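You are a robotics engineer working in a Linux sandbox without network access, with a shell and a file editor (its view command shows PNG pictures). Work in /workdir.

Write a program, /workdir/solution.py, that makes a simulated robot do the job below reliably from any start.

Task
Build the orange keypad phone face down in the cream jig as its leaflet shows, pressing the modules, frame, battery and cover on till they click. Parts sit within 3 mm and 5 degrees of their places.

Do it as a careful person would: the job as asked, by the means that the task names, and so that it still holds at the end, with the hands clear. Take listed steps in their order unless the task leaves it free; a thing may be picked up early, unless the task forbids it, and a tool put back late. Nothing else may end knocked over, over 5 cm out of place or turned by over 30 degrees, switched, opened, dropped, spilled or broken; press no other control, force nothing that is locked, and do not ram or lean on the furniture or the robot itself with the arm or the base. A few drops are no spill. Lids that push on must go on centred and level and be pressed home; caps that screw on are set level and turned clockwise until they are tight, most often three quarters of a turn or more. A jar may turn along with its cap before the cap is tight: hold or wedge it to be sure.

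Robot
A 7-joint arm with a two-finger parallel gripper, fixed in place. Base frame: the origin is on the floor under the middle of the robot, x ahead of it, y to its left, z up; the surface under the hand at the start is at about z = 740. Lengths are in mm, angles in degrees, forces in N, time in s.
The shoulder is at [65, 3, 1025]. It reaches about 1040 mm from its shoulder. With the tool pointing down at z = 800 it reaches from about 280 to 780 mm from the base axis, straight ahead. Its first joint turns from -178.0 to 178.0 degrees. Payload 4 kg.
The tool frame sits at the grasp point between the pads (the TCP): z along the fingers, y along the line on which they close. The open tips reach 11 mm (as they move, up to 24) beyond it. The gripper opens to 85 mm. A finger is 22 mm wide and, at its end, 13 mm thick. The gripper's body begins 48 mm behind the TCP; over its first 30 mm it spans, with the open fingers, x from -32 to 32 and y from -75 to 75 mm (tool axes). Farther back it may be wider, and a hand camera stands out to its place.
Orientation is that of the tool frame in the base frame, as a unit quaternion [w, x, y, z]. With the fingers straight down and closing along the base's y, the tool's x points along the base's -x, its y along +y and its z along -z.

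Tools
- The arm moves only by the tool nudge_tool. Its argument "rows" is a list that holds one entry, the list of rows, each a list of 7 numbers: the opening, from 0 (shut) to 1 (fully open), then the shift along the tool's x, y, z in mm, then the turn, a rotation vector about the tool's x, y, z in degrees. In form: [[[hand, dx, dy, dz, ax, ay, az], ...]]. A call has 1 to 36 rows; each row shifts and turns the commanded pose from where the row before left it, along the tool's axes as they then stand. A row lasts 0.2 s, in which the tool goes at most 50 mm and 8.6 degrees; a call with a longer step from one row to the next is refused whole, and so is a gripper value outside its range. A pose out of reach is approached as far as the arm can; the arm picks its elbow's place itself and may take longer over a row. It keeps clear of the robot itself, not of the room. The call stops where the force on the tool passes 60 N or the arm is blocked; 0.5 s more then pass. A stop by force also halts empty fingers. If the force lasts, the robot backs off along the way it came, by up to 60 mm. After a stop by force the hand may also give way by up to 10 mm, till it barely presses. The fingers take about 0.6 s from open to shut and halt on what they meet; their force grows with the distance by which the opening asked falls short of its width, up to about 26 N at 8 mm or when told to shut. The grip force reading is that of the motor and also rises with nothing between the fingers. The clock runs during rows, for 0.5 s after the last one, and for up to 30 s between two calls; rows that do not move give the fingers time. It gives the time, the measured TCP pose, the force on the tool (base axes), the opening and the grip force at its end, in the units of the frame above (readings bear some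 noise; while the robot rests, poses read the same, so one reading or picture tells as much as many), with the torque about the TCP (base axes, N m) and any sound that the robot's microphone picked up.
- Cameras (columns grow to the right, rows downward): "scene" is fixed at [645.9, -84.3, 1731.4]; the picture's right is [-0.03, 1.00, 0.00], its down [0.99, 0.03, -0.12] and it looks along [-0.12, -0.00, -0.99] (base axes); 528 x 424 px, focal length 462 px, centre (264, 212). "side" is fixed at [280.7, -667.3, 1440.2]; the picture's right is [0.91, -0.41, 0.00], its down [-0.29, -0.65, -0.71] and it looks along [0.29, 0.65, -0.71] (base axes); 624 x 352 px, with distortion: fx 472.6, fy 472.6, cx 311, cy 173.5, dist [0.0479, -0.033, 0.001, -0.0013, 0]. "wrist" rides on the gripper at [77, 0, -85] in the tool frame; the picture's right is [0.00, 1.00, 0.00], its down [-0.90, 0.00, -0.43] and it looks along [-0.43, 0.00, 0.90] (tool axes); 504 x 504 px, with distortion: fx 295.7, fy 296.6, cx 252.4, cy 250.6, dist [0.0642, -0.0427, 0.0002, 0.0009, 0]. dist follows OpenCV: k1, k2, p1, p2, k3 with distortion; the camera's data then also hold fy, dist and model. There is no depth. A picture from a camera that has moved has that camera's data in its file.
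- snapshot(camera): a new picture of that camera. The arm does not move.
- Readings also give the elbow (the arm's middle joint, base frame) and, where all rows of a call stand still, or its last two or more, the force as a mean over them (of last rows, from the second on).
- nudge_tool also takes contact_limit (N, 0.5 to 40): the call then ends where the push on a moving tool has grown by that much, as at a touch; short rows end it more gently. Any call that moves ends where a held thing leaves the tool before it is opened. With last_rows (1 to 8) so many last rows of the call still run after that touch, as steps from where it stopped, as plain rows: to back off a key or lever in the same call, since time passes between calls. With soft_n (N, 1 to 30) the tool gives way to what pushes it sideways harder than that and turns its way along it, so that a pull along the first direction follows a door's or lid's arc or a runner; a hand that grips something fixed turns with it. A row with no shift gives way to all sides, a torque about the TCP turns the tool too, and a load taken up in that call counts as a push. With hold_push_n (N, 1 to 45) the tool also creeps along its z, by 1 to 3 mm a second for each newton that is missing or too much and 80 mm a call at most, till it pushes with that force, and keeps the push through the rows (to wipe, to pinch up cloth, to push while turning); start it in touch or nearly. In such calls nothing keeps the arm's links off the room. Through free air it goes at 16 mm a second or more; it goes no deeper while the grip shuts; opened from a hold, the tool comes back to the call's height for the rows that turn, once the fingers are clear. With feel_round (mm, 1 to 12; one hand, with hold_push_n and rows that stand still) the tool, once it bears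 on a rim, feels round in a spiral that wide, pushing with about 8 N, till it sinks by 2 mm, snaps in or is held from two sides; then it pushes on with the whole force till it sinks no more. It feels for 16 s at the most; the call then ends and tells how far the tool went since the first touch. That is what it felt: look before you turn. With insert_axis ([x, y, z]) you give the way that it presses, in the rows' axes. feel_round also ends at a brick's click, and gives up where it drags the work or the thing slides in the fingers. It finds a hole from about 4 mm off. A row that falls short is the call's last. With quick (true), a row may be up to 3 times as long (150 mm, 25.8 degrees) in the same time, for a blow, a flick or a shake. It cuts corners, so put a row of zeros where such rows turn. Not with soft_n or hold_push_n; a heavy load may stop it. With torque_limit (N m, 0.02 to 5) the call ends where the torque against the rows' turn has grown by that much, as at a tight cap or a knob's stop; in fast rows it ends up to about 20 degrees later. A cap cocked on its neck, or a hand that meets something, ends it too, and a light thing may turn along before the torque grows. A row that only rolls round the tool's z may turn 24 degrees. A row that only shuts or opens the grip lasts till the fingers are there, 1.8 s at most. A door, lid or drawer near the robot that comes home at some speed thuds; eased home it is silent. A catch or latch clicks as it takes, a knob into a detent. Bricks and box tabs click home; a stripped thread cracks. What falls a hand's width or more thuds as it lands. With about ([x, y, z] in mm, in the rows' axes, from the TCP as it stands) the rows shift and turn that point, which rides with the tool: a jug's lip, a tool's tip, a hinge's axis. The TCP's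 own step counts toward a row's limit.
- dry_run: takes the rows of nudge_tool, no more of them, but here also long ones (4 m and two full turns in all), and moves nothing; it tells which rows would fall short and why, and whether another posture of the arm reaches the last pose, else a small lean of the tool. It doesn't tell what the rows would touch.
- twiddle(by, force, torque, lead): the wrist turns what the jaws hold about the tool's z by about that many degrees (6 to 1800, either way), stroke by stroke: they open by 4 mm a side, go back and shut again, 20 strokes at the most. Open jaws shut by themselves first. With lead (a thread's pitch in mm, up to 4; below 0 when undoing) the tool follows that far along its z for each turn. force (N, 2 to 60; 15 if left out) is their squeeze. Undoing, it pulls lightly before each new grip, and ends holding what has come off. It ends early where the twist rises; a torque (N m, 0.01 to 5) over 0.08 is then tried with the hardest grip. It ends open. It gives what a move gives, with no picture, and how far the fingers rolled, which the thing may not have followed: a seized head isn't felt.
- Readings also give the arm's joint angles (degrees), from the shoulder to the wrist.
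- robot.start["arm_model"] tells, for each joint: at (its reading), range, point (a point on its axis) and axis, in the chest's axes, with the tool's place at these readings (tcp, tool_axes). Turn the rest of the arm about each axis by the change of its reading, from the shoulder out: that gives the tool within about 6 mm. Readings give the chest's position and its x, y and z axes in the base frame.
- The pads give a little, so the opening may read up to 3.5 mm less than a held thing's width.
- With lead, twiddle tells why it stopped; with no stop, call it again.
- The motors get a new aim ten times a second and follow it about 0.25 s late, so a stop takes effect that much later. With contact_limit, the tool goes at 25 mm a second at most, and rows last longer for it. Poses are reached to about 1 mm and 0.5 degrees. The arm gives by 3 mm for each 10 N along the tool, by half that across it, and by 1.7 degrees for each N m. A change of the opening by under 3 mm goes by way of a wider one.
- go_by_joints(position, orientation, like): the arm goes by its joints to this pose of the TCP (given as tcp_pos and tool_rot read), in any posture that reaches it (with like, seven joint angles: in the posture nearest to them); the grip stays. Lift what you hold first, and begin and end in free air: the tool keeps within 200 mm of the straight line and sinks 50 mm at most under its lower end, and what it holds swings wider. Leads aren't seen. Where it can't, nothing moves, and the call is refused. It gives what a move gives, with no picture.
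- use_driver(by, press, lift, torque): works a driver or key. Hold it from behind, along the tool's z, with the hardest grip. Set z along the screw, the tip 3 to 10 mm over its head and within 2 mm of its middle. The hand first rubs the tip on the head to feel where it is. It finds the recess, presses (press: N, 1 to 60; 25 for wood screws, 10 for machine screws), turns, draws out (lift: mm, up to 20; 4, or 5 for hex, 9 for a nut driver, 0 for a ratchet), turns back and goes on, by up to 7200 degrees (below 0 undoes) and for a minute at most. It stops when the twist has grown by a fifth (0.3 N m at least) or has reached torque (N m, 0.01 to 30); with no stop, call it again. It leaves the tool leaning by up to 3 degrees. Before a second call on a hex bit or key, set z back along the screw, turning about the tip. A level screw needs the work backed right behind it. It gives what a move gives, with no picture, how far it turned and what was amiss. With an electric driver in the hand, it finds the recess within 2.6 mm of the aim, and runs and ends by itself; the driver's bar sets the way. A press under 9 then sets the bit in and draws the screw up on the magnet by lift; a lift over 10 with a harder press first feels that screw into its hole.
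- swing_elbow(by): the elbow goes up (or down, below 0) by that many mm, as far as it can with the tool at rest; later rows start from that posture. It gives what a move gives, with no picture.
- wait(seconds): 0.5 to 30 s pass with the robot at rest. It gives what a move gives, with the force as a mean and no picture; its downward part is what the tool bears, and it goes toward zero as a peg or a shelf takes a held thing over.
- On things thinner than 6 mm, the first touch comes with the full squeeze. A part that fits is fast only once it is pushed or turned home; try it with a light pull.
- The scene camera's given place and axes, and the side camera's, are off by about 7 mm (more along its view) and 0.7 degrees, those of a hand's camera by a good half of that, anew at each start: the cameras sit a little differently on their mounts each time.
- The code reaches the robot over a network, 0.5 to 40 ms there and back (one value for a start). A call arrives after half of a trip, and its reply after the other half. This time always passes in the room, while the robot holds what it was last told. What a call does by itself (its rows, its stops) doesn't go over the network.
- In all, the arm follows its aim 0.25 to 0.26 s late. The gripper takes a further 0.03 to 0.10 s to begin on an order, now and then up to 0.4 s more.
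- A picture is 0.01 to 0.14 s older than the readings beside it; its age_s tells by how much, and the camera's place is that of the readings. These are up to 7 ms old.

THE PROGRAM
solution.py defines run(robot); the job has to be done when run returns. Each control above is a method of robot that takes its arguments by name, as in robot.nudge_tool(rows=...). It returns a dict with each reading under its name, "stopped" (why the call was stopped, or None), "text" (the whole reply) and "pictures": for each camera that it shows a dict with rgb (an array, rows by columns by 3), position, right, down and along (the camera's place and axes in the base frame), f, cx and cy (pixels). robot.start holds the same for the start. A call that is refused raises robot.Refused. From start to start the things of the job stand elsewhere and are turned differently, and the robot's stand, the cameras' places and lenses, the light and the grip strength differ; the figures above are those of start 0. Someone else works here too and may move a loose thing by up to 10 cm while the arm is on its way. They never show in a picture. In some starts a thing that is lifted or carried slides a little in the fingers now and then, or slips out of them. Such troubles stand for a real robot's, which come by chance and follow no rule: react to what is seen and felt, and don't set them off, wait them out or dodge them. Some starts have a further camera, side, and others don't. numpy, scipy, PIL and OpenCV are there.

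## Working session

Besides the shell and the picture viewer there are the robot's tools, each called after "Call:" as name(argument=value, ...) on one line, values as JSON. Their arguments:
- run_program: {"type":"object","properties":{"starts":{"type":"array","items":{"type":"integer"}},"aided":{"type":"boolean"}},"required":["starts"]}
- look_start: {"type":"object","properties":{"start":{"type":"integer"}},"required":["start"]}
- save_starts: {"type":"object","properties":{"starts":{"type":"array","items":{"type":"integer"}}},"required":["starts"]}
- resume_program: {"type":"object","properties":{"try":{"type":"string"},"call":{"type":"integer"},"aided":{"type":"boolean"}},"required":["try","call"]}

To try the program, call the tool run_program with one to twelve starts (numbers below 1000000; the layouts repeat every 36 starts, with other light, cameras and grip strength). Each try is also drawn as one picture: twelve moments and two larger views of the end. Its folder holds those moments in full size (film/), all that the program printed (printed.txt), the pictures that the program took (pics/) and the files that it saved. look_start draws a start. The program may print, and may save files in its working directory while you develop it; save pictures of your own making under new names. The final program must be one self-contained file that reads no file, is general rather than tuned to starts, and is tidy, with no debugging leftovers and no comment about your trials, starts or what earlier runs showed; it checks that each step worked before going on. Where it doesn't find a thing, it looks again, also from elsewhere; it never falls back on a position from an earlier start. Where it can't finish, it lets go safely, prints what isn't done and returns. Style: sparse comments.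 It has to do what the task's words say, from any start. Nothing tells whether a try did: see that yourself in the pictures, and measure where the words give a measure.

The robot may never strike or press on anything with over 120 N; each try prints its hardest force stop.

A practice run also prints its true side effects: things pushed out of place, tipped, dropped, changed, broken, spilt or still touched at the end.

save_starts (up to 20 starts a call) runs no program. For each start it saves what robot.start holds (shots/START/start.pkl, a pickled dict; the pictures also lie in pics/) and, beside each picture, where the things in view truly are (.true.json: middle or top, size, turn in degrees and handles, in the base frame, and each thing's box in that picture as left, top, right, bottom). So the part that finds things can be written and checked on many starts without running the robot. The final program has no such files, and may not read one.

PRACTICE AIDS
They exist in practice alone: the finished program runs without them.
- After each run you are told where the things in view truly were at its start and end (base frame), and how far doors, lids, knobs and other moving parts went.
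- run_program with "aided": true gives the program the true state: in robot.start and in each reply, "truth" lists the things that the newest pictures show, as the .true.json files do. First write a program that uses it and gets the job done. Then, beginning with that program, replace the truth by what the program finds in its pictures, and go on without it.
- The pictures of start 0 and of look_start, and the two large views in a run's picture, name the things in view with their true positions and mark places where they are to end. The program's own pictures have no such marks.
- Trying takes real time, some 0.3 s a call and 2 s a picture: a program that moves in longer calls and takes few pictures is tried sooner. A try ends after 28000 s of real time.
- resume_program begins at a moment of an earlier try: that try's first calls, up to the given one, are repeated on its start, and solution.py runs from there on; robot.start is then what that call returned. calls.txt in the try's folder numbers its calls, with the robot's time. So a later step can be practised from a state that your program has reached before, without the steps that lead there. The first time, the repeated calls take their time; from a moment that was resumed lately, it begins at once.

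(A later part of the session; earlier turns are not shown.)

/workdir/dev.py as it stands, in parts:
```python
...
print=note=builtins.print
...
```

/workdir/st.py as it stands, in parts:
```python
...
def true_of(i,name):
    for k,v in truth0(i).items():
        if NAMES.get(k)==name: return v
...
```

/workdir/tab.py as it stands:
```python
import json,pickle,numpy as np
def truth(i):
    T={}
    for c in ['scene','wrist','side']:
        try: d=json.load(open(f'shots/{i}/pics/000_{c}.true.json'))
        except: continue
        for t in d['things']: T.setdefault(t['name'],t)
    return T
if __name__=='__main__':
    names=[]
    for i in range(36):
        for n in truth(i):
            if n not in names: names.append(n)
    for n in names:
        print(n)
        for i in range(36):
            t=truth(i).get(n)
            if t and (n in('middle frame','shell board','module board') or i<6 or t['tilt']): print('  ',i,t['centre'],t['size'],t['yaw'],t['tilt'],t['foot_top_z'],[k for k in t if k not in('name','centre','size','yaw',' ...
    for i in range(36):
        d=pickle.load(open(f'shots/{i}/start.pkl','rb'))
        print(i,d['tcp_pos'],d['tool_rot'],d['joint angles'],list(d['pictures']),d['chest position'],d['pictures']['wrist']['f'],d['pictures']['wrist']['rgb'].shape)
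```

```bash
cd /workdir; cat src/g_build.py src/z_dev.py
```

```text
# ---------------------------------------------------------------- building the phone

class Builder(Bench):
    def crowding(self, name, tool, width):
        """A cost for fingers that come near other things, and for a low hand beyond the trays."""
        fingers = apply(tool, [(x, side * (width / 2 + y), tip_reach(width)) for x, y in FINGER for side in (-1, 1)])
        things = [(SHAPES[other], T, 0, SHAPES[other].height) for other, T in self.where.items() if other != name]
        things += [(SHAPES[other], T, 3, 0) for other, T in self.nests.items()]
        cost = 0.0
        for shape, T, inset, height in things:
            own = apply(inv(T), fingers)
            cost += 3 * max(0.0, 2 - np.maximum(shape.distance(own[:, :2]) + inset, own[:, 2] - height).min())
        hand = apply(tool, [(x, y * (49 + 0.35 * width), -48) for x in (-32, 32) for y in (-1, 1)] + [(95, 0, -70)])
        low = np.clip((self.table + SAFE_HEIGHT - 10 - hand[:, 2]) / 20, 0, 1)
        return cost + max(0.0, ((self.outside(hand) - KIT_MARGIN) * low).max()) / 5

    def rest_for(self, name):
        return self.nests[PARTS[name].spare if PARTS[name].spare in self.fitted else name]

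    def choose_grip(self, name, to_seat, failed):
        T = self.where[name]

        def cost(base, grip):
            final = to_seat and grip.final
            goal = self.phone @ PARTS[name].seat if final else self.rest_for(name)
            tried = sum(np.allclose(grip.tool[:2], other.tool[:2], atol=3) and grip.width == other.width
                        and grip.tool[0, 0] * other.tool[0, 0] + grip.tool[1, 0] * other.tool[1, 0] > 0.9 for other in failed)
            return (base + 4 * (not final) + 3 * tried + strain(T @ grip.tool) + strain(goal @ grip.tool)
                    + self.crowding(name, T @ grip.tool, grip.width))

        best = min(grips_for(name, self.on_nest(T)), key=lambda item: cost(*item))
        note("  grip", best[1].label, round(cost(*best), 1))  #D
        return best[1]

    def holding(self):
        return self.arm.opening > self.grip.width - 3.5

    def pick(self, name, grip):
        arm, shape, T = self.arm, self.showing(name), self.where[name]
        arm.hand = hand_for(grip.width + 11)
        self.travel(T @ grip.tool @ pose(z=-shape.height - 6))
        seen, agree = fit([self.snapshot()], shape, T, (50, 50, 0, 0, 0, 0 if shape.small else 50), (4, 3, 2, 1.5))
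        note("  before", S(inv(T) @ seen), round(agree, 2))  #D
        if agree < 0.4 or gap(seen, T) > 2:
            raise Mishap(f"the {name} is no longer where it was")
        T = self.where[name] = shifted(T, *(seen[:3, 3] - T[:3, 3]) / 2)
        target = T @ grip.tool
        arm.move(target @ pose(z=-1), pace=2.5, contact_limit=3)
        arm.settle(target, (1.0, 0.7, 0.4))
        arm.set_opening(*(max(0, grip.width + extra) for extra in (2, -1.5, -5, -9)))
        off = inv(target) @ arm.pose
        self.held, self.grip = name, grip
        self.hold = inv(grip.tool @ pose(off[0, 3], 0, off[2, 3], ry=turn_of(off)[1]))
        note("  shut", arm.opening, arm.force, off[:3, 3])  #D
        if not self.holding() or arm.opening > grip.width + 2:
            self.release()
            raise Mishap(f"the grip on the {name} missed")
        arm.withdraw(12)
        if not self.holding():
            raise Mishap(f"the {name} slipped out")

    def release(self):
        """Opens the fingers a little, where they are, and draws them off."""
        arm, name, width = self.arm, self.held, max(self.arm.opening, self.grip.width)
        if self.holding():
            self.where[name] = arm.pose @ self.hold
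        arm.set_opening(width - 2.5, width + 1, width + 4.5)
        self.held = None
        arm.withdraw(SHAPES[name].height + 6)

    def set_down(self, goal):
        over = goal @ inv(self.hold) @ pose(z=-4)
        self.travel(shifted(over, dz=6))
        self.arm.move(over, pace=2.5, contact_limit=3)
        self.arm.push(2.5, calls=5)
        note("  down", S(inv(goal) @ self.arm.pose @ self.hold), self.arm.opening)  #D
        self.arm.ease()
        self.release()

    def let_go(self):
        """Frees the hand after a mishap."""
        for _ in range(3):
            try:
                if self.held and not self.holding():
                    self.where[self.held] = pose(*(self.arm.pose @ self.hold)[:2, 3], self.table + NEST_HEIGHT,
                                                 rz=yaw_of(self.where[self.held]))
                    self.held = None
                self.arm.withdraw(12)
                if self.held:
                    self.set_down(self.rest_for(self.held))
                return
            except Mishap as why:
                print(why)
        if self.held:
            self.arm.push(2.5, calls=8)
            self.release()

    def check_hold(self, name):
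        """Measures how the part sits between the pads."""
        shape, view = SHAPES[name], self.snapshot()
        expected = view.tool @ self.hold
        T, agree = fit([view], shape, expected, (50, 50, 0, 0, 0, 0 if shape.small else 50))
        slid = gap(T, expected) > (1.2 if shape.small else 2.5)
        note("  hold", S(inv(expected) @ T), round(agree, 2), self.arm.opening)  #D
        if not shape.small:
            tipped, more = fit([view], shape, T, (50, 50, 20, 20, 0, 50))
            off = inv(T) @ tipped
            slid |= more > agree + 0.12 and (tilt_of(off) > 2.5 or abs(off[2, 3]) > 1.3)
            note("  hold free", S(off), round(more, 2))  #D
        if slid or agree < 0.55 or not self.holding():
            raise Mishap(f"the {name} has slid in the fingers")
        self.hold = inv(view.tool) @ T

    def insert(self, name):
        arm, part, snaps = self.arm, PARTS[name], self.arm.snaps
        seat = self.phone @ part.seat
        self.travel(shifted(seat @ inv(self.hold), dz=part.hover + 7))
        self.check_hold(name)
        for dx, dy in ((0, -0.3), (0, 0.4), (0, -1), (0.7, -0.3), (-0.7, -0.3), (0, 1.1), (0, -1.7)):
            over = seat @ pose(dx, dy, part.hover) @ inv(self.hold)
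            arm.move(over, pace=4)
            arm.settle(over, (0.3, 0.3, 1.0))
            note("  hover", S(inv(seat) @ arm.pose @ self.hold))  #D
            arm.push(3)
            note("  push3", S(inv(seat) @ arm.pose @ self.hold), arm.force)  #D
            arm.push(6)
            note("  push6", S(inv(seat) @ arm.pose @ self.hold), arm.force, arm.snaps - snaps)  #D
            home = arm.snaps > snaps or (inv(seat) @ arm.pose @ self.hold)[2, 3] < part.proud + 0.5
            arm.ease()
            if not self.holding():
                raise Mishap(f"the {name} slipped out")
            if home:
                self.release()
                return
            arm.move(arm.aim @ pose(z=-3), soft_n=30, pace=2)
        raise Mishap(f"the {name} does not go in")

    def press(self, name, forces):
        """Presses on a part with shut fingers, no harder than it takes to snap. Tells how high it then stands."""
        arm, snaps = self.arm, self.arm.snaps
        spot = self.phone @ PARTS[name].seat @ pose(*PARTS[name].spot, rz=90)
        arm.hand = 0.0
        self.travel(spot @ pose(z=tip_reach(0) + 5) @ DOWNWARD)
        for force in forces:
            arm.push(force)
            height = arm.tips - spot[2, 3]
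            note("  press", force, round(height, 2), arm.force, arm.snaps - snaps)  #D
            if arm.snaps > snaps:
                break
        arm.ease()
        arm.withdraw(10)
        return height

    def inspect(self, name):
        """Looks whether a part lies on its seat, and brings the phone's pose up to date."""
        view = self.look(SHAPES["housing"], self.phone @ pose(z=PARTS[name].seat[2, 3]))
        seat = self.phone @ PARTS[name].seat
        T, agree = fit([view], SHAPES[name], seat, LEVEL, (4, 3, 2, 1.5, 1.5))
        turned = abs(wrap(yaw_of(T) - yaw_of(seat)))
        note("  inspect", S(inv(seat) @ T), round(agree, 2), round(colour_match(view, SHAPES[name], T), 2))  #D
        if agree < 0.4 or gap(T, seat) > 2 or turned > (6 if SHAPES[name].small else 2.5):
            return False
        self.where[name] = T
        order = self.fitted + [name]
        base = [other for other in order if SHAPES[other].long][-1]
        T, agree = fit([view], SHAPES[base], self.phone @ PARTS[base].seat, LEVEL, (3, 2, 1.5, 1.5),
                       self.hidden_by(order[order.index(base) + 1:]))
        note("  base", base, S(inv(self.phone @ PARTS[base].seat) @ T), round(agree, 2))  #D
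        if agree > 0.5:
            self.phone = T @ inv(PARTS[base].seat)
        return True

    def secure(self, name, snaps):
        """Makes sure that a part which has been let go on its seat is home."""
        part = PARTS[name]
        seen = self.inspect(name)
        if part.snaps and self.arm.snaps > snaps:
            return True
        if not seen or not part.spot:
            return seen
        height = self.press(name, (4, 8, 14, 22, 30) if part.snaps else (4,))
        home = self.arm.snaps > snaps if part.snaps else height < 0.6
        return self.inspect(name) and home or part.snaps and home

    def roll(self, grips, goals):
        """Tips the frame a quarter turn, by the grip and to the goal that suit the arm best."""
        def cost(pair):
            tools = [T @ pair[0].tool for T in (self.where["frame"], pair[1])]
            return sum(strain(tool) + 10 * max(0.0, tilt_of(tool @ DOWNWARD) - 55) for tool in tools)

        grip, goal = min(itertools.product(grips, goals), key=cost)
        note("  roll", grip.label, round(cost((grip, goal)), 1))  #D
        self.pick("frame", grip)
        self.set_down(goal)

    def turn_over(self):
        """Stands the upturned frame on its long side in the empty jig, and takes it on from there with a new grip."""
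        jig = self.locate("jig") @ pose(z=JIG_HEIGHT)
        on_edge = [jig @ pose(z=UNDERSIDE.w / 2, ry=turn) @ pose(z=-UNDERSIDE.top / 2) for turn in (-90, 90)]
        self.roll([Grip(turn, 0, -63, 11.7, 2, 48) for turn in (-90, 90)], on_edge)
        self.where["frame"], self.upturned = self.where["frame"] @ FLIP, False
        self.roll([Grip(turn, 0, -55.2, 14.5, 17.5, 48) for turn in (-90, 90)], [self.nests["frame"]])

    def tidy_frame(self):
        """A frame that lies about goes on its own nest, right side up, before the work begins."""
        failed, nest = [], self.nests["frame"]
        for _ in range(10):
            try:
                T = self.locate("frame")
                if gap(T, nest) > 12 or abs(wrap(yaw_of(T) - yaw_of(nest))) > 10:
                    failed.append(self.choose_grip("frame", False, failed))
                    self.pick("frame", failed[-1])
                    self.set_down(nest)
                    failed.pop()
                elif self.upturned:
                    self.turn_over()
                else:
                    return
            except Mishap as why:
                print(why)
                self.let_go()
        raise Unfinished("the frame could not be moved out of the way")

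    def find_seat(self):
        """Measures the jig by sight, and its height by touch."""
        arm, jig = self.arm, self.locate("jig")
        view = self.snapshot()

        def darkness(y):
            lines = [[(x, y + dy, JIG_HEIGHT) for x in range(-28, 29)] for dy in (0, 6.5 * np.sign(y))]
            label, margin = view.sample(view.project(apply(jig, lines))).mean(axis=(1, 2))
            return 1 - label / margin

        note("  label", round(darkness(-77.5), 2), round(darkness(77.5), 2))  #D
        if darkness(77.5) > darkness(-77.5):
            self.where["jig"] = jig = jig @ pose(rz=180)
        arm.hand = 0.0
        self.travel(jig @ pose(z=JIG_HEIGHT + tip_reach(0) + 8, rz=90) @ DOWNWARD)
        if not arm.push(3, calls=4):
            raise Unfinished("the jig was not felt where it was seen")
        dz = arm.tips + 0.1 - self.table - JIG_HEIGHT
        note("  touch", round(dz, 2))  #D
        arm.withdraw(10)
        self.correct_height(dz)
        self.table += dz
        self.phone = self.where["jig"] @ pose(z=JIG_HEIGHT)

    def fit_part(self, name):
        failed = []
        for _ in range(10):
            try:
                T, snaps = self.locate(name), self.arm.snaps
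                if gap(T, self.phone @ PARTS[name].seat) < 2 and self.secure(name, snaps):
                    return
                grip = self.choose_grip(name, True, failed)
                failed.append(grip)
                self.pick(name, grip)
                failed.clear()
                if not grip.final:
                    self.set_down(self.rest_for(name))
                    continue
                self.insert(name)
                if self.secure(name, snaps):
                    return
                print(f"the {name} is not home yet")
            except Mishap as why:
                print(why)
                self.let_go()
        raise Unfinished(f"the {name} could not be fitted")

    def build(self):
        self.arm.face_forward()
        self.take_stock()
        self.tidy_frame()
        self.find_seat()
        for name in PARTS:
            note("==", name)  #D
            self.fit_part(name)
            self.fitted.append(name)

    def stand_clear(self):
        if self.held:
            self.let_go()
        self.arm.move(shifted(self.arm.aim, dz=max(0.0, self.table + 150 - self.arm.pose[2, 3])))


def run(robot):
    builder = Builder(robot)
    try:
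        builder.build()
    except (Mishap, Unfinished, robot.Refused) as why:
        print(f"Stopped: {why}. Not fitted: {', '.join(name for name in PARTS if name not in builder.fitted)}.")
    else:
        print("The phone is built.")
    try:
        builder.stand_clear()
    except (Mishap, robot.Refused) as why:
        print(f"The hand could not be raised: {why}")


import pickle, builtins
np.set_printoptions(precision=2, suppress=True, linewidth=200)
_D = {"n": 0, "calls": 0, "clock": 0, "truth": None}
_KNOWN = {'clock','tcp_pos','tool_rot','wrist_force','mean force','torque','width','grasp_force','joint angles','elbow',"joints allow a turn about the tool's z of",'chest position','chest axes'}
def S(T): return '(%.2f %.2f %.2f | %.1f %.1f %.2f)' % (*T[:3, 3], *turn_of(pose(rz=-yaw_of(T)) @ T)[:2], yaw_of(T))
def note(*a):
    with open("log.txt", "a") as f: builtins.print("%4d p%03d" % (_D["calls"], _D["n"]), *a, file=f)
def print(*a):
    note("PRINT", *a); builtins.print(*a)
def note_reply(arm, reply):
    _D["calls"] += reply.get("clock", 0) > 0
    extra = [l for l in reply.get("text", "").split("\n") if l.split(":")[0] not in _KNOWN]
    if extra and _D["calls"]: note("    !", extra, reply.get("stopped"), arm.pose[:3, 3], arm.opening)
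def note_picture(bench, reply):
    picture = reply['pictures']['wrist']
    _D["n"] += 1; _D["calls"] += 1
    pickle.dump({"pictures": {"wrist": picture}, "arm": {"tcp_pos": bench.arm.pose[:3, 3], "width": bench.arm.opening}, "place": bench.mount.place, "truth": reply.get("truth")}, open("%03d.pkl" % _D["n"], "wb"))
```

```bash
cd /workdir; ls runs | tail -15; cat runs/021_start26/log.txt | cut -c1-260 | tail -80; cat x4.py; cat st.py; cat t3.py; cat show.py; cat dev.py
```

```text
020_start33
020_start34
020_start35
021_start13
021_start14
021_start15
021_start19
021_start2
021_start26
021_start28
021_start29
021_start4
021_start6
021_start7
021_start8
 298 p069   sight frame [(0.2, '(613.63 161.99 742.43 | -5.6 -1.7 -87.97)'), (0.2, '(643.67 158.26 745.57 | 0.5 2.5 -93.10)')]
 298 p069   stereo frame (611.77 164.53 738.37 | -0.4 17.8 -92.60) 0.4
 298 p069   under (610.42 162.18 740.88 | -1.2 4.1 -92.50) 0.5
 298 p069   measured frame (610.42 162.18 740.88 | -1.2 4.1 -92.50) 0.5 0.44
 316 p075   cand frame [(np.float64(0.5), '(776.14 256.43 748.16 | -5.4 -1.4 90.57)'), (np.float64(0.33), '(746.99 254.54 732.25 | 1.8 4.0 90.39)')]
 319 p076   sight frame [(0.42, '(776.95 255.71 744.33 | 0.2 0.6 90.54)'), (0.31, '(808.24 256.91 741.25 | -9.9 3.1 -88.74)')]
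 322 p077   sight frame [(0.47, '(775.39 254.45 741.54 | 0.1 4.9 90.40)'), (0.27, '(808.12 258.81 739.62 | -5.0 9.7 -83.64)')]
 322 p077   stereo frame (775.35 254.51 741.27 | 0.2 4.6 90.50) 0.41
 322 p077   under (775.17 255.88 752.61 | -0.2 0.1 -89.52) 0.76
 322 p077   measured frame (774.86 256.06 752.00 | 0.0 0.0 -89.62) 0.67 0.66
 325 p078   sight jig [(0.77, '(665.06 34.79 740.00 | 0.0 0.0 -89.95)'), (0.39, '(707.45 34.83 740.00 | 0.0 0.0 -89.96)')]
 328 p079   sight jig [(0.83, '(664.92 34.79 740.00 | 0.0 0.0 -90.02)'), (0.39, '(698.69 34.77 740.00 | 0.0 0.0 -90.03)')]
 328 p079   stereo jig (665.00 34.79 740.00 | 0.0 0.0 -89.99) 0.9
 328 p079   measured jig (665.00 34.79 740.00 | 0.0 0.0 -89.99) 0.9 0.9
 328 p079   roll (90, 0, -63, 11.7, 2, 48, False) 0.0
 331 p080   before (-0.35 1.06 0.00 | 0.0 0.0 0.14) 0.79
 342 p080     ! ['stopped in row 4: the held thing left the tool; the commanded pose is now the measured one'] stopped in row 4: the held thing left the tool; the commanded pose is now the measured one [712.9 237.8 779.6] 2.0
 342 p080   shut 2.0 [-0.44 -0.19  0.53] [-0.24  0.39 -0.08]
 348 p080   down (-0.71 0.70 -0.67 | -0.1 0.2 -0.36) 2.0
 353 p080   roll (90, 0, -55.2, 14.5, 17.5, 48, False) 0.0
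 354 p080     ! ['out of reach, approached as far as the arm can: row 14 (row 14: joint 6 at its end (1 is at the shoulder); short by 6.0 mm and 8.0 degrees)'] None [629.   53.4 837.1] 28.8
 357 p081   before (-0.04 0.40 0.00 | -0.0 -0.0 0.47) 0.21
 357 p081 PRINT the frame is no longer where it was
 360 p081     ! ['out of reach, approached as far as the arm can: row 1 (row 1: joint 6 at its end (1 is at the shoulder); short by 4.0 mm and 0.0 degrees)'] None [632.7  57.9 817.8] 85.2
 362 p082   sight frame [(0.12, '(570.76 -13.20 770.03 | -4.9 -4.2 -111.89)'), (0.1, '(678.42 12.13 773.78 | 5.5 -0.9 96.99)')]
 368 p084   cand frame [(np.float64(0.11), '(646.48 155.66 753.60 | 2.7 -1.6 -93.93)'), (np.float64(0.1), '(609.97 165.50 733.14 | -15.4 6.4 -87.56)')]
 371 p085   sight frame [(0.22, '(616.56 162.46 749.37 | 1.2 0.4 -90.19)'), (0.15, '(645.62 157.13 752.43 | -0.6 25.4 84.75)')]
 374 p086   sight frame [(0.19, '(615.78 161.74 741.70 | -13.1 -3.4 -86.12)'), (0.15, '(645.05 157.31 748.13 | -0.1 -0.3 -92.78)')]
 374 p086   stereo frame (611.85 163.15 738.92 | -6.3 5.4 -90.10) 0.38
 374 p086   under (611.82 164.22 736.55 | 9.4 -2.8 91.26) 0.49
 374 p086   measured frame (611.82 164.22 736.55 | 9.4 -2.8 91.26) 0.49 0.44
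 377 p087   sight frame [(0.19, '(614.36 164.68 727.18 | -0.2 7.3 -93.27)'), (0.15, '(565.52 183.27 728.40 | 1.9 14.6 -0.96)')]
 380 p088   sight frame [(0.15, '(608.32 164.75 728.13 | -4.6 -8.3 90.57)'), (0.12, '(636.94 170.88 715.51 | -16.1 25.0 -94.43)')]
 380 p088   stereo frame (611.49 164.76 725.73 | -0.8 13.6 -93.37) 0.4
 380 p088   under (613.39 164.21 724.41 | -0.3 -7.9 87.10) 0.51
 380 p088   measured frame (613.39 164.21 724.41 | -0.3 -7.9 87.10) 0.51 0.37
 383 p089   sight frame [(0.21, '(623.57 -180.37 744.80 | -1.1 -3.8 93.45)'), (0.2, '(659.06 -178.89 745.07 | -0.5 -0.1 -86.54)')]
 386 p090   sight frame [(0.23, '(622.73 -182.22 745.18 | 1.4 -0.7 92.66)'), (0.2, '(658.59 -180.20 744.80 | -0.4 0.8 -86.76)')]
 386 p090   stereo frame (659.10 -179.71 746.97 | 5.8 4.5 92.95) 0.31
 386 p090   under (663.17 -177.56 750.92 | -3.5 16.2 -88.18) 0.32
 386 p090   measured frame (659.13 -179.26 752.00 | 0.0 0.0 -86.04) 0.26 0.37
 404 p096   cand frame [(np.float64(0.08), '(608.82 159.49 747.14 | 12.5 -4.8 92.61)'), (np.float64(0.05), '(623.36 -177.46 751.58 | 1.6 12.2 89.52)')]
 407 p097   sight frame [(0.23, '(612.96 167.15 746.93 | -1.9 12.7 -98.35)'), (0.19, '(586.22 169.48 740.33 | 11.4 -8.7 83.96)')]
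 410 p098   sight frame [(0.2, '(612.56 161.63 741.19 | -6.7 2.0 -89.80)'), (0.15, '(643.12 157.55 747.06 | 1.8 1.3 -93.56)')]
 410 p098   stereo frame (611.41 161.35 742.31 | -2.9 5.4 -91.65) 0.38
 410 p098   under (610.25 161.68 740.11 | -2.4 -0.1 -92.84) 0.49
 410 p098   measured frame (610.25 161.68 740.11 | -2.4 -0.1 -92.84) 0.49 0.42
 428 p104   cand frame [(np.float64(0.1), '(618.31 163.46 728.80 | 1.4 10.0 -92.38)'), (np.float64(0.09), '(482.74 151.77 756.45 | -3.4 -15.2 179.28)')]
 431 p105   sight frame [(0.18, '(566.77 182.87 730.13 | 2.3 9.2 -1.33)'), (0.18, '(609.98 159.96 730.72 | -9.5 -6.6 90.83)')]
 434 p106   sight frame [(0.16, '(616.84 166.80 727.99 | 2.7 3.5 -93.47)'), (0.15, '(465.70 182.58 728.61 | -29.0 -29.6 168.75)')]
 434 p106   stereo frame (613.60 162.09 724.54 | 1.2 -14.4 -93.31) 0.4
 434 p106   under (618.96 165.76 736.41 | -5.2 1.5 87.67) 0.54
 434 p106   measured frame (618.96 165.76 736.41 | -5.2 1.5 87.67) 0.54 0.37
 437 p107   sight frame [(0.14, '(405.42 120.50 750.85 | -3.0 -14.9 -77.97)'), (0.09, '(379.19 114.25 762.66 | 14.7 6.0 107.99)')]
 440 p108   sight frame [(0.14, '(338.39 58.58 753.17 | -16.9 -0.6 -79.97)'), (0.09, '(311.60 53.15 745.56 | 1.5 7.3 100.48)')]
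 440 p108   stereo frame (397.04 121.15 747.83 | -9.3 2.8 -81.50) 0.15
 440 p108   under (334.94 57.00 752.37 | -13.2 6.0 -80.24) 0.2
 440 p108   measured frame (336.99 57.20 752.00 | 0.0 0.0 -79.94) 0.14 0.4
 443 p109   sight frame [(0.15, '(578.56 -98.09 743.95 | 2.5 -6.6 -85.73)'), (0.15, '(573.07 -174.04 751.41 | 4.4 2.8 -88.32)')]
 446 p110   sight frame [(0.16, '(577.47 -100.81 739.37 | 0.1 -2.6 -87.71)'), (0.15, '(550.73 -118.41 742.81 | 0.3 2.8 179.50)')]
 446 p110   stereo frame (550.52 -118.40 742.61 | -0.2 2.7 179.21) 0.3
 446 p110   under (551.71 -113.45 744.79 | 0.4 3.8 179.57) 0.39
 446 p110   measured frame (551.71 -113.45 744.79 | 0.4 3.8 179.57) 0.39 0.36
 464 p116   cand frame [(np.float64(0.36), '(665.31 41.92 754.73 | 6.3 -5.5 94.20)'), (np.float64(0.12), '(617.06 163.82 740.10 | -19.2 8.8 -89.05)')]
 467 p117   sight frame [(0.14, '(651.57 52.99 763.37 | -11.1 9.6 90.05)'), (0.14, '(674.91 50.63 751.63 | 1.4 -20.8 -90.46)')]
 470 p118   sight frame [(0.15, '(694.78 47.66 750.35 | -1.9 -1.4 -89.10)'), (0.14, '(656.63 45.38 755.76 | 6.5 5.1 93.21)')]
 470 p118   stereo frame (675.34 50.39 749.71 | 0.6 -21.2 -90.44) 0.21
 470 p118   under (657.16 45.17 757.29 | 1.8 11.0 91.03) 0.33
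 470 p118   measured frame (657.16 45.17 757.29 | 1.8 11.0 91.03) 0.33 0.41
 473 p119   sight frame [(0.2, '(615.34 162.94 733.61 | 3.5 2.0 -93.78)'), (0.16, '(572.64 183.16 737.30 | 9.2 17.1 -6.37)')]
 476 p120   sight frame [(0.16, '(615.71 167.70 728.40 | -4.1 -2.7 -90.75)'), (0.14, '(645.46 161.12 740.02 | 6.0 14.0 -94.95)')]
 476 p120   stereo frame (643.30 161.59 742.54 | -5.1 18.3 -93.46) 0.38
 476 p120   under (608.34 172.40 719.28 | 0.3 1.4 87.28) 0.53
 476 p120   measured frame (608.34 172.40 719.28 | 0.3 1.4 87.28) 0.53 0.39
 479 p121   sight frame [(0.18, '(390.65 65.32 737.99 | -7.2 -22.7 -81.69)'), (0.09, '(368.81 66.50 749.32 | 6.3 -6.9 102.19)')]
 482 p122   sight frame [(0.17, '(332.32 15.25 743.44 | -3.5 -4.7 -85.17)'), (0.1, '(306.34 11.45 744.77 | 2.8 7.4 96.87)')]
 482 p122   stereo frame (332.64 15.20 741.76 | -1.3 -5.6 -85.61) 0.17
 482 p122   under (319.03 11.99 728.55 | -5.2 -2.5 -87.72) 0.18
 482 p122   measured frame (331.11 15.33 752.00 | 0.0 0.0 -84.80) 0.14 0.41
 482 p122 PRINT STOP the frame is nowhere to be seen
def run(robot):
    b=Builder(robot)
    try:
        b.arm.face_forward(); b.take_stock(); b.tidy_frame(); b.find_seat()
    except (Mishap, Unfinished) as why: print('STOP',why)
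    b.stand_clear()
from dev import *
import re
def state(i): return pickle.load(open(f'data/{i}/state.pk','rb'))
def views_of(i,name,st=None):
    st=st or state(i); m=Mount(); m.place=st['place']
    return [loadview(f'data/{i}/{n:03d}.pkl',m) for n in st['index'][name]]
from tab import truth as truth0
def true_of(i,name):
    for k,v in truth0(i).items():
        if NAMES.get(k)==name: return v
if __name__=='__main__':
  for i in range(36):
    st=state(i);L=open(f'data/{i}/log.txt').read().splitlines();t=true_of(i,'frame')
    f=st['where']['frame'];j=st['where']['jig']
    sc=lambda n:'/'.join(re.findall(r'\((?:np.float64\()?(0\.\d+)\)?,',[l for l in L if 'cand '+n in l][-1]))
    mid=(st['nests']['keypad'][:2,3]+st['nests']['board'][:2,3])/2
    print(i,[l.split(None,2)[2] for l in L if 'MISS' in l or 'WRONG' in l],'frame',sc('frame'),'err %.0f %.0f'%(gap(f,pose(*t['centre'])),wrap(yaw_of(f)-t['yaw'])),'jig',sc('jig'),(j[:2,3]-mid).round(),round(yaw_of(j)),'lamp',sc('lamp'),'cam',sc('camera'),'ear',sc('earp'),'buz',sc('buzz'),'brd',sc('board'))
from st import *
import dev
from multiprocessing import Pool
cv2.setNumThreads(1)
class Fake(Bench):
    def __init__(s,st):
        s.table,s.tray,s.where,s.nests=740.,st['tray'],dict(st['where']),dict(st['nests'])
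def one(a):
    i,name=a
    st=state(i);b=Fake(st);m=Mount();m.place=st['place'];out=[];dev.note=lambda *a:out.append(a)
    V=[loadview(f'data/{i}/{n:03d}.pkl',m) for n in (1,2,3,4,5,6,10)]
    t=true_of(i,name);c=pose(*t['centre']) if t else st['where']['jig']
    b.where.pop('frame');b.where.pop(name,None)
    if name not in('frame','jig'): b.nests={}
    b.candidates(name,V,name in('frame','jig'),b.tray@pose(y=80) if SHAPES[name].small else None)
    L=[(m,gap(pose(*map(float,s.strip('(').split()[:2])),c)<15) for m,s in out[-1][2]]
    return max([m for m,k in L if k]+[0]),max([m for m,k in L if not k]+[0])
if __name__=='__main__':
  for name in sys.argv[1:]:
    R=np.array(Pool(2).map(one,[(i,name) for i in range(36)]))
    r=R[:,0]/np.maximum(R[:,1],.01);print(name,'true med %.2f false med %.2f'%tuple(np.median(R,0)),'worst',[(int(i),*map(float,R[i])) for i in np.argsort(r)[:6]],flush=True)
from dev import *
import sys
def show(run,pats,cols=4,size=(450,450),crop=None):
    fs=[f for p in pats for f in sorted(glob.glob('runs/%s*/%s.pkl'%(run,p)))]
    ims=[pickle.load(open(f,'rb'))['pictures']['wrist']['rgb'] for f in fs]
    if crop: ims=[i[crop[1]:crop[3],crop[0]:crop[2]] for i in ims]
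    sheet(ims,cols,size,labels=[os.path.basename(f)[:-4] for f in fs])
if __name__=='__main__':
    a=sys.argv;show(a[1],a[2].split(','),int(a[3]),(int(a[4]),int(a[4])),eval(a[5]) if len(a)>5 else None)
import pickle,glob,os,sys,json,time
_src=''.join(open(f).read() for f in sorted(glob.glob('/workdir/src/[a-y]_*.py')))
exec(compile(_src,'src','exec'))
exec(open('/workdir/src/z_dev.py').read())
print=note=builtins.print
np.set_printoptions(precision=2,suppress=True,linewidth=160)
def loadview(f,mount=None):
    d=pickle.load(open(f,'rb'))
    if mount is None: mount=Mount();mount.place=d['place']
    v=View(d['pictures']['wrist'],d['arm']['tcp_pos'],d['arm']['width'],mount);v.name=os.path.basename(f)[:-4];v.rgb=d['pictures']['wrist']['rgb'];v.truth=d.get('truth');return v
def overlay(v,items,scale=3,crop=True,size=None):
    im=cv2.resize(v.rgb,None,fx=scale,fy=scale,interpolation=cv2.INTER_CUBIC);U=[]
    for sh,T in items:
        e=Edges(v,sh,T,1.5)
        if not len(e.points): continue
        uv=v.project(apply(T,e.points));ok=(abs(e.misfit(T))<.8)&(e.weight>0);U.append(uv)
        for p,k in zip((uv+.5)*scale-.5,ok): cv2.circle(im,(int(round(p[0])),int(round(p[1]))),1,(0,255,255) if k else (255,0,255),-1)
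    if crop and U:
        U=np.concatenate(U);a=np.maximum(U.min(0)-10,0)*scale;b=(U.max(0)+10)*scale;im=im[int(a[1]):int(b[1]),int(a[0]):int(b[0])]
    return im
def sheet(ims,cols,size,f='/workdir/v/o.png',labels=None):
    W,H=size;rows=(len(ims)+cols-1)//cols;o=np.zeros((rows*H,cols*W,3),np.uint8)
    for i,im in enumerate(ims):
        s=min(W/im.shape[1],H/im.shape[0]);im=cv2.resize(im,(min(W,int(im.shape[1]*s)),min(H,int(im.shape[0]*s))),interpolation=cv2.INTER_AREA if s<1 else cv2.INTER_CUBIC)
        if labels: cv2.putText(im,str(labels[i]),(3,14),0,.5,(255,255,0),1)
        o[(i//cols)*H:(i//cols)*H+im.shape[0],(i%cols)*W:(i%cols)*W+im.shape[1]]=im
    cv2.imwrite(f,o[...,::-1])
NAMES={'front housing':'housing','rubber keypad':'keypad','display module':'display','earpiece':'earpiece','main board':'board','round loudspeaker':'speaker','camera block':'camera','torch lamp':'lamp','buzzer motor':'buzzer','middle frame':'frame','block battery':'battery','battery cover':'cover'}
```

```bash
cd /workdir; python show.py 021_start26 078,079,080,081,082,083 3 504; head -60 runs/021_start26/log.txt | cut -c1-220; ls runs/021_start26 | head -20; ls runs/021_start26/film
```

```text
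  19 p006   cand keypad [(0.77, '(552.66 -102.36 752.00 | 0.0 0.0 -87.85)'), (0.27, '(554.14 -182.10 752.00 | 0.0 0.0 85.21)')]
  19 p006   cand display [(0.74, '(551.32 -181.81 752.00 | 0.0 0.0 -94.53)'), (0.3, '(537.42 -191.93 752.00 | 0.0 0.0 173.93)')]
  19 p006   cand battery [(0.67, '(636.00 -182.81 752.00 | 0.0 0.0 -86.89)'), (0.37, '(577.05 255.60 752.00 | 0.0 0.0 -0.13)')]
  31 p010 calibrated [-1.19 -2.08 -1.66] [ 0.5  -0.32 -0.2 ] 0.95 11 ['(557.71 -98.70 751.94 | 0.0 0.0 -87.70)', '(556.32 -178.84 752.09 | 0.0 0.0 -94.75)', '(641.25 -179.86 752.00 | 0.0 0.0 -86.64)']
  31 p010   cand cover [(0.81, '(775.57 165.78 752.00 | 0.0 0.0 -89.82)'), (0.38, '(615.55 251.46 752.00 | 0.0 0.0 -89.95)')]
  31 p010   cand housing [(0.82, '(615.28 255.13 752.00 | 0.0 0.0 -89.82)'), (0.26, '(775.17 164.92 752.00 | 0.0 0.0 -89.95)')]
  31 p010   cand board [(0.63, '(616.80 164.86 752.00 | 0.0 0.0 -93.02)'), (0.25, '(571.88 355.09 752.00 | 0.0 0.0 -89.92)')]
  31 p010   cand speaker [(0.86, '(632.67 -99.52 752.00 | 0.0 0.0 -89.76)'), (0.19, '(490.22 -186.23 752.00 | 0.0 0.0 -89.76)')]
  31 p010   cand lamp [(0.94, '(721.36 -192.83 752.00 | 0.0 0.0 -89.76)'), (0.31, '(573.26 -98.55 752.00 | 0.0 0.0 -89.76)')]
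  31 p010   cand camera [(0.85, '(722.36 -140.59 752.00 | 0.0 0.0 -84.53)'), (0.22, '(627.62 -112.58 752.00 | 0.0 0.0 -114.67)')]
  31 p010   cand earpiece [(0.46, '(692.85 -85.03 752.00 | 0.0 0.0 -85.05)'), (0.18, '(647.96 -198.25 752.00 | 0.0 0.0 5.10)')]
  31 p010   cand buzzer [(0.6, '(742.70 -85.81 752.00 | 0.0 0.0 -92.16)'), (0.17, '(719.87 -135.71 752.00 | 0.0 0.0 -87.92)')]
  31 p010   cand jig [(np.float64(0.79), '(665.21 34.96 740.00 | 0.0 0.0 -89.81)'), (np.float64(0.32), '(604.92 -103.57 740.00 | 0.0 0.0 -90.80)')]
  31 p010   cand frame [(np.float64(0.38), '(538.07 113.23 747.69 | -3.3 -11.8 96.47)'), (np.float64(0.26), '(553.67 116.24 754.97 | -7.4 23.8 -84.02)')]
  31 p010 stock {'keypad': '(557.71 -98.70 751.94 | 0.0 0.0 -87.70)', 'display': '(556.32 -178.84 752.09 | 0.0 0.0 -94.75)', 'battery': '(641.25 -179.86 752.00 | 0.0 0.0 -86.64)', 'cover': '(775.57 165.78 752.00 | 0.0 0.
  31 p010 nest ['(775.28 255.63 752.00 | 0.0 0.0 -89.82)', '(778.38 252.01 752.00 | 0.0 0.0 -91.02)', '(775.29 255.78 752.00 | 0.0 0.0 -89.82)']
  34 p011   sight frame [(0.35, '(532.95 118.16 737.86 | 4.1 -8.5 97.58)'), (0.22, '(562.05 122.84 748.57 | -5.0 25.9 -87.86)')]
  37 p012   sight frame [(0.41, '(533.00 118.58 732.45 | -1.3 -4.8 96.70)'), (0.29, '(563.23 122.48 730.85 | -8.7 5.1 -82.48)')]
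  37 p012   stereo frame (532.07 119.32 730.47 | -2.7 -9.6 96.74) 0.45
  37 p012   under (532.39 117.10 746.26 | 3.9 10.6 -83.27) 0.75
  37 p012   measured frame (532.39 117.10 746.26 | 3.9 10.6 -83.27) 0.75 0.7
  37 p012   grip (0, 0, 0, 6.0, 56, 8, False) 7.0
  40 p013   before (0.30 0.02 -0.00 | 0.0 -0.0 -0.13) 0.74
  44 p013   shut 55.7 [-0.09  0.01  0.01] [-0.56  0.31 -0.04]
  49 p013   down (1.58 -0.29 1.45 | -0.1 0.4 -0.38) 55.7
  57 p014   sight frame [(0.31, '(781.18 255.55 756.88 | -6.3 3.7 91.74)'), (0.3, '(807.75 253.11 744.25 | -5.1 -6.6 -89.27)')]
  60 p015   sight frame [(0.35, '(783.66 250.49 756.10 | -1.8 -10.6 89.22)'), (0.23, '(808.12 256.80 746.03 | -15.1 19.7 -81.24)')]
  60 p015   stereo frame (808.39 254.56 739.81 | -9.6 1.1 -89.24) 0.4
  60 p015   under (775.17 254.14 752.64 | -0.3 -1.1 -90.07) 0.78
  60 p015   measured frame (774.44 254.30 752.00 | 0.0 0.0 -90.15) 0.75 0.68
  63 p016   sight jig [(0.72, '(665.12 34.66 740.00 | 0.0 0.0 -89.95)'), (0.39, '(707.67 34.70 740.00 | 0.0 0.0 -89.94)')]
  66 p017   sight jig [(0.81, '(665.02 34.91 740.00 | 0.0 0.0 -89.97)'), (0.38, '(705.35 34.92 740.00 | 0.0 0.0 -89.96)')]
  66 p017   stereo jig (665.07 34.82 740.00 | 0.0 0.0 -89.96) 0.89
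  66 p017   measured jig (665.07 34.82 740.00 | 0.0 0.0 -89.96) 0.89 0.89
  66 p017   roll (90, 0, -63, 11.7, 2, 48, False) 0.0
  69 p018   before (-0.15 1.63 0.00 | 0.0 0.0 0.15) 0.9
  74 p018   shut 2.4 [-0.11  0.13  0.02] [-0.18 -0.11 -0.17]
  80 p018   down (-0.61 1.23 -0.88 | 0.1 -0.0 -0.12) 2.4
  85 p018   roll (90, 0, -55.2, 14.5, 17.5, 48, False) 0.0
  86 p018     ! ['out of reach, approached as far as the arm can: row 13 (row 13: joint 6 at its end (1 is at the shoulder); short by 2.0 mm and 3.0 degrees)'] None [627.2  54.1 836.4] 28.7
  89 p019   before (0.93 -0.02 -0.00 | 0.0 0.0 0.04) 0.26
  89 p019 PRINT the frame is no longer where it was
  91 p019     ! ['stopped in row 4: the held thing left the tool; the commanded pose is now the measured one'] stopped in row 4: the held thing left the tool; the commanded pose is now the measured one [633.1  61.8 824.4
  91 p019 PRINT the arm stopped: stopped in row 4: the held thing left the tool; the commanded pose is now the measured one
  93 p019     ! ['out of reach, approached as far as the arm can: row 1 (row 1: joint 6 at its end (1 is at the shoulder); short by 6.0 mm and 0.0 degrees)'] None [633.1  63.4 827. ] 30.2
  96 p020   sight frame [(0.17, '(675.97 -9.21 771.18 | -4.9 -8.6 91.95)'), (0.14, '(645.11 -68.32 760.31 | 11.9 19.2 84.90)')]
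  99 p021   sight frame [(0.21, '(677.17 -27.42 774.97 | -1.6 4.6 86.77)'), (0.15, '(711.03 -25.30 774.11 | -14.3 33.8 -90.78)')]
  99 p021   stereo frame (664.30 -13.51 744.76 | 2.1 -7.2 88.38) 0.39
  99 p021   under (676.62 -12.59 766.39 | -4.0 15.4 -93.01) 0.43
  99 p021   measured frame (676.62 -12.59 766.39 | -4.0 15.4 -93.01) 0.43 0.46
 105 p023   cand frame [(np.float64(0.37), '(663.42 -13.50 736.23 | 10.0 -2.4 88.83)'), (np.float64(0.06), '(621.37 -182.23 746.13 | 3.4 -1.1 91.42)')]
 108 p024   sight frame [(0.19, '(665.09 -14.67 736.37 | 5.1 5.0 88.77)'), (0.16, '(691.35 -12.91 725.95 | -4.4 9.6 -93.29)')]
 111 p025   sight frame [(0.17, '(667.04 -13.96 740.63 | -4.9 -1.0 90.78)'), (0.14, '(696.70 -19.87 742.92 | 0.1 -11.5 -92.26)')]
 111 p025   stereo frame (665.32 -13.94 741.25 | 0.9 -6.2 87.56) 0.38
 111 p025   under (664.13 -14.25 748.48 | -0.5 16.0 -92.36) 0.88
 111 p025   measured frame (664.13 -14.25 748.48 | -0.5 16.0 -92.36) 0.88 0.38
 111 p025   grip (0, 0, 0, 6.0, 56, 8, False) 6.7
 114 p026   before (-0.26 -0.22 0.00 | 0.0 -0.0 0.10) 0.79
 115 p026     ! ["stopped in row 8: the force on the tool changed by as much as was asked; the commanded pose now lies on the row's line, as far along as the tool got"] stopped in row 8: the force on the tool changed by 
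 115 p026 PRINT the arm stopped: stopped in row 8: the force on the tool changed by as much as was asked; the commanded pose now lies on the row's line, as far along as the tool got
001.pkl
002.pkl
003.pkl
004.pkl
005.pkl
006.pkl
007.pkl
008.pkl
009.pkl
010.pkl
011.pkl
012.pkl
013.pkl
014.pkl
015.pkl
016.pkl
017.pkl
018.pkl
019.pkl
020.pkl
00_0s.png
01_29s.png
02_61s.png
03_143s.png
04_184s.png
05_237s.png
06_300s.png
07_372s.png
08_468s.png
09_647s.png
10_804s.png
11_958s.png
```

View /workdir/v/o.png

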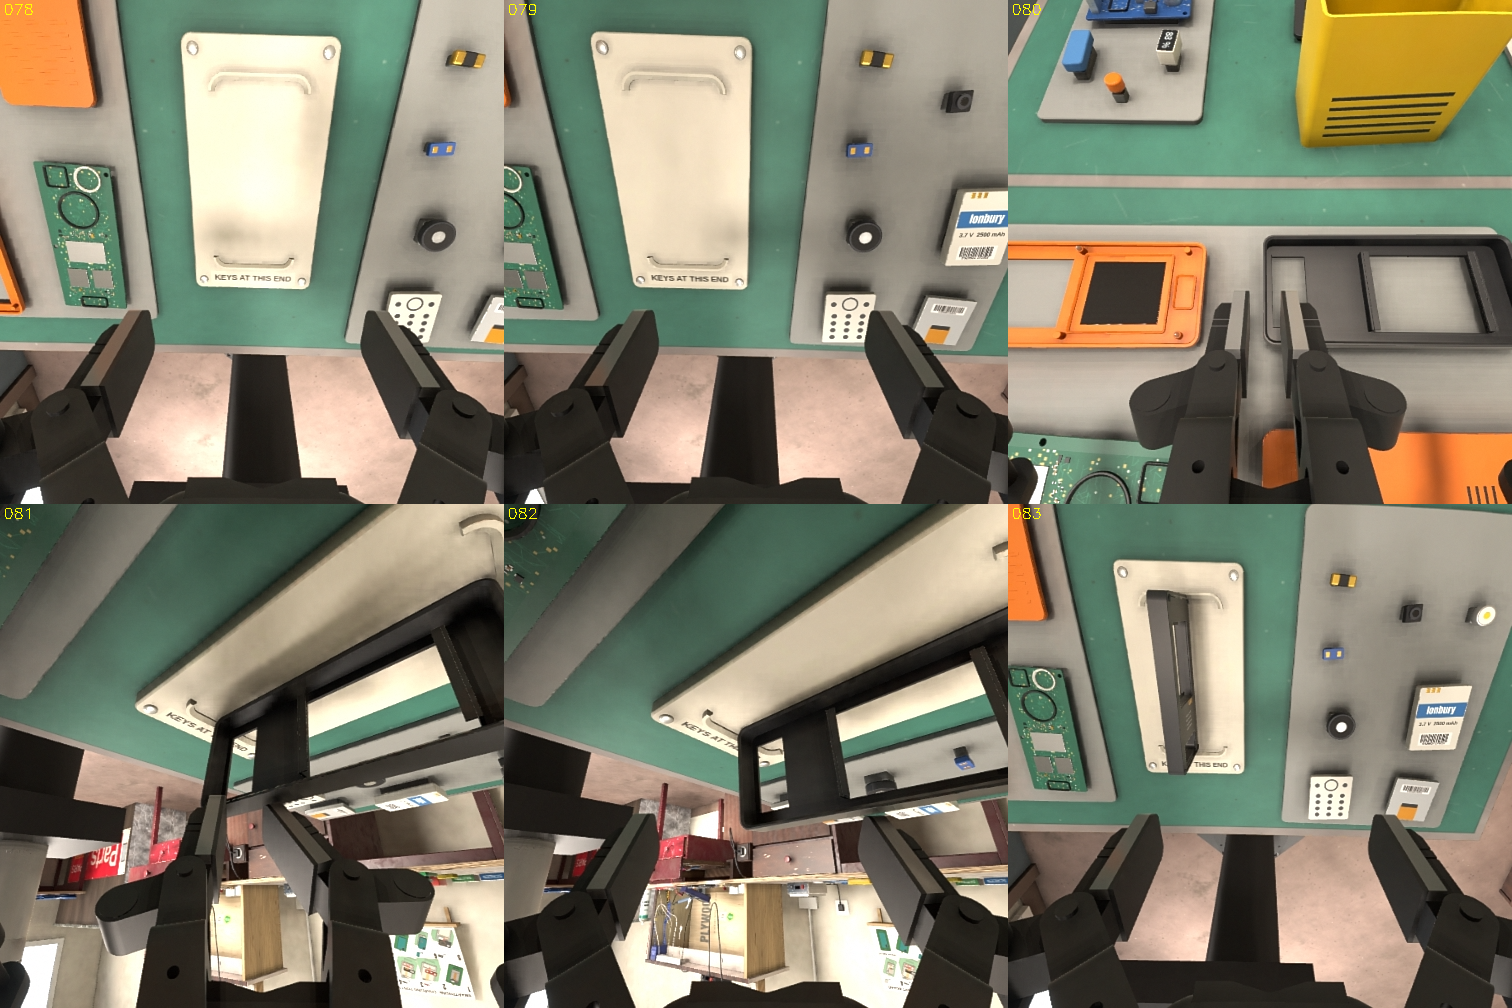

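```bash
cd /workdir; grep -n "frame" runs/021_start4/log.txt | cut -c1-230 | head -30; python - <<'E'
from st import *
print(true_of(4,'frame'))
E
python show.py 021_start4 001,002,003,004,005,006 3 504
```

```text
14:  31 p010   cand frame [(np.float64(0.22), '(465.77 -291.70 765.53 | 9.5 6.0 -3.62)'), (np.float64(0.14), '(486.49 -11.42 746.30 | 7.4 -18.6 82.97)')]
15:  31 p010 stock {'keypad': '(470.51 -242.16 751.71 | 0.0 0.0 -88.45)', 'display': '(468.16 -322.34 752.00 | 0.0 0.0 -95.50)', 'battery': '(553.02 -324.38 752.03 | 0.0 0.0 -87.48)', 'cover': '(653.26 -21.75 752.00 | 0.0 0.0 -92.
17:  34 p011   sight frame [(0.2, '(471.14 -288.64 766.87 | -7.2 -0.5 1.56)'), (0.14, '(471.05 -324.93 768.92 | 0.9 -1.6 178.88)')]
18:  37 p012   sight frame [(0.22, '(475.44 -270.59 767.89 | -0.2 -6.3 178.45)'), (0.2, '(476.34 -303.90 771.46 | -11.4 -1.0 4.74)')]
19:  37 p012   stereo frame (462.41 -293.54 746.08 | -1.5 -8.7 -0.58) 0.28
21:  37 p012   measured frame (465.40 -289.01 752.00 | 0.0 0.0 -2.26) 0.26 0.57
22:  43 p014   cand frame [(np.float64(0.24), '(464.35 -295.70 751.76 | 5.1 8.7 -3.25)'), (np.float64(0.1), '(369.64 -147.64 735.20 | 20.4 -11.9 -10.90)')]
23:  46 p015   sight frame [(0.21, '(465.65 -295.36 752.78 | 1.5 1.6 -2.11)'), (0.14, '(484.04 -329.62 757.76 | 6.1 -2.0 -89.18)')]
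24:  49 p016   sight frame [(0.23, '(466.61 -269.74 749.58 | 6.2 -5.1 -178.39)'), (0.23, '(467.43 -304.04 753.40 | -3.6 -2.5 0.58)')]
25:  49 p016   stereo frame (466.97 -269.95 750.37 | 5.7 -3.7 -178.59) 0.22
27:  49 p016   measured frame (466.76 -268.07 752.00 | 0.0 0.0 179.61) 0.21 0.46
28:  52 p017   sight frame [(0.11, '(302.91 -116.09 735.02 | -23.6 5.2 -110.24)'), (0.07, '(285.17 -109.34 738.89 | 2.2 0.3 64.19)')]
29:  70 p023   cand frame [(np.float64(0.19), '(460.17 -296.50 745.91 | 0.8 2.4 -1.92)'), (np.float64(0.12), '(493.68 -330.50 749.09 | 9.9 -16.4 -84.92)')]
30:  73 p024   sight frame [(0.17, '(462.54 -299.98 747.40 | 8.7 6.7 -4.65)'), (0.14, '(462.86 -328.90 749.34 | -7.3 -0.4 175.42)')]
31:  76 p025   sight frame [(0.21, '(484.18 -319.34 750.66 | 1.2 7.1 -94.75)'), (0.2, '(460.79 -302.27 742.69 | 4.8 19.9 -3.20)')]
32:  76 p025   stereo frame (459.25 -332.46 740.55 | 1.2 5.2 179.27) 0.19
34:  76 p025   measured frame (464.17 -320.95 752.00 | 0.0 0.0 178.45) 0.21 0.67
35:  79 p026   sight frame [(0.19, '(463.06 -301.26 742.10 | 5.5 8.5 -4.46)'), (0.13, '(533.17 -329.17 751.30 | 14.5 18.2 90.72)')]
36:  82 p027   sight frame [(0.21, '(484.37 -319.71 750.21 | 1.5 6.7 -94.72)'), (0.19, '(460.83 -302.33 741.42 | 4.6 18.4 -3.26)')]
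37:  82 p027   stereo frame (460.57 -301.07 739.94 | 0.5 -4.5 -1.73) 0.27
39:  82 p027   measured frame (453.33 -299.51 728.18 | 1.2 -6.7 -2.20) 0.33 0.56
40:  85 p028   sight frame [(0.2, '(463.34 -301.05 740.14 | -0.1 -0.6 -1.45)'), (0.18, '(571.02 -323.56 746.02 | 0.2 -0.2 -87.33)')]
41:  88 p029   sight frame [(0.21, '(459.81 -301.74 743.95 | 5.9 35.8 -2.75)'), (0.19, '(488.46 -325.36 742.54 | 15.2 -4.0 -88.18)')]
42:  88 p029   stereo frame (570.18 -322.97 743.93 | -5.7 3.2 -87.07) 0.23
44:  88 p029   measured frame (457.08 -301.69 735.69 | 1.0 8.5 179.42) 0.35 0.76
45: 106 p035   cand frame [(np.float64(0.03), '(691.95 61.79 753.23 | 0.6 -1.0 50.07)'), (np.float64(0.02), '(709.27 46.09 750.30 | -7.9 1.0 -132.69)')]
46: 124 p041   cand frame [(np.float64(0.15), '(533.29 -329.49 741.99 | 1.2 1.7 93.57)'), (np.float64(0.03), '(492.38 -18.85 742.43 | 8.9 7.7 -98.38)')]
47: 127 p042   sight frame [(0.2, '(467.52 -299.34 744.09 | -5.8 1.8 3.92)'), (0.18, '(570.89 -323.31 745.79 | -0.2 0.3 -87.33)')]
48: 130 p043   sight frame [(0.2, '(482.70 -320.49 748.41 | 2.6 5.1 -94.07)'), (0.2, '(458.76 -302.25 741.04 | 4.8 29.7 -2.88)')]
49: 130 p043   stereo frame (570.09 -322.55 743.90 | -5.9 4.2 -86.85) 0.25
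{'name': 'middle frame', 'centre': [692.0, 61.0, 759.0], 'size': [56.0, 128.0, 14.0], 'yaw': 50.0, 'tilt': 0, 'foot_top_z': [752.0, 766.0], 'box': [153, 210, 186, 269]}
```

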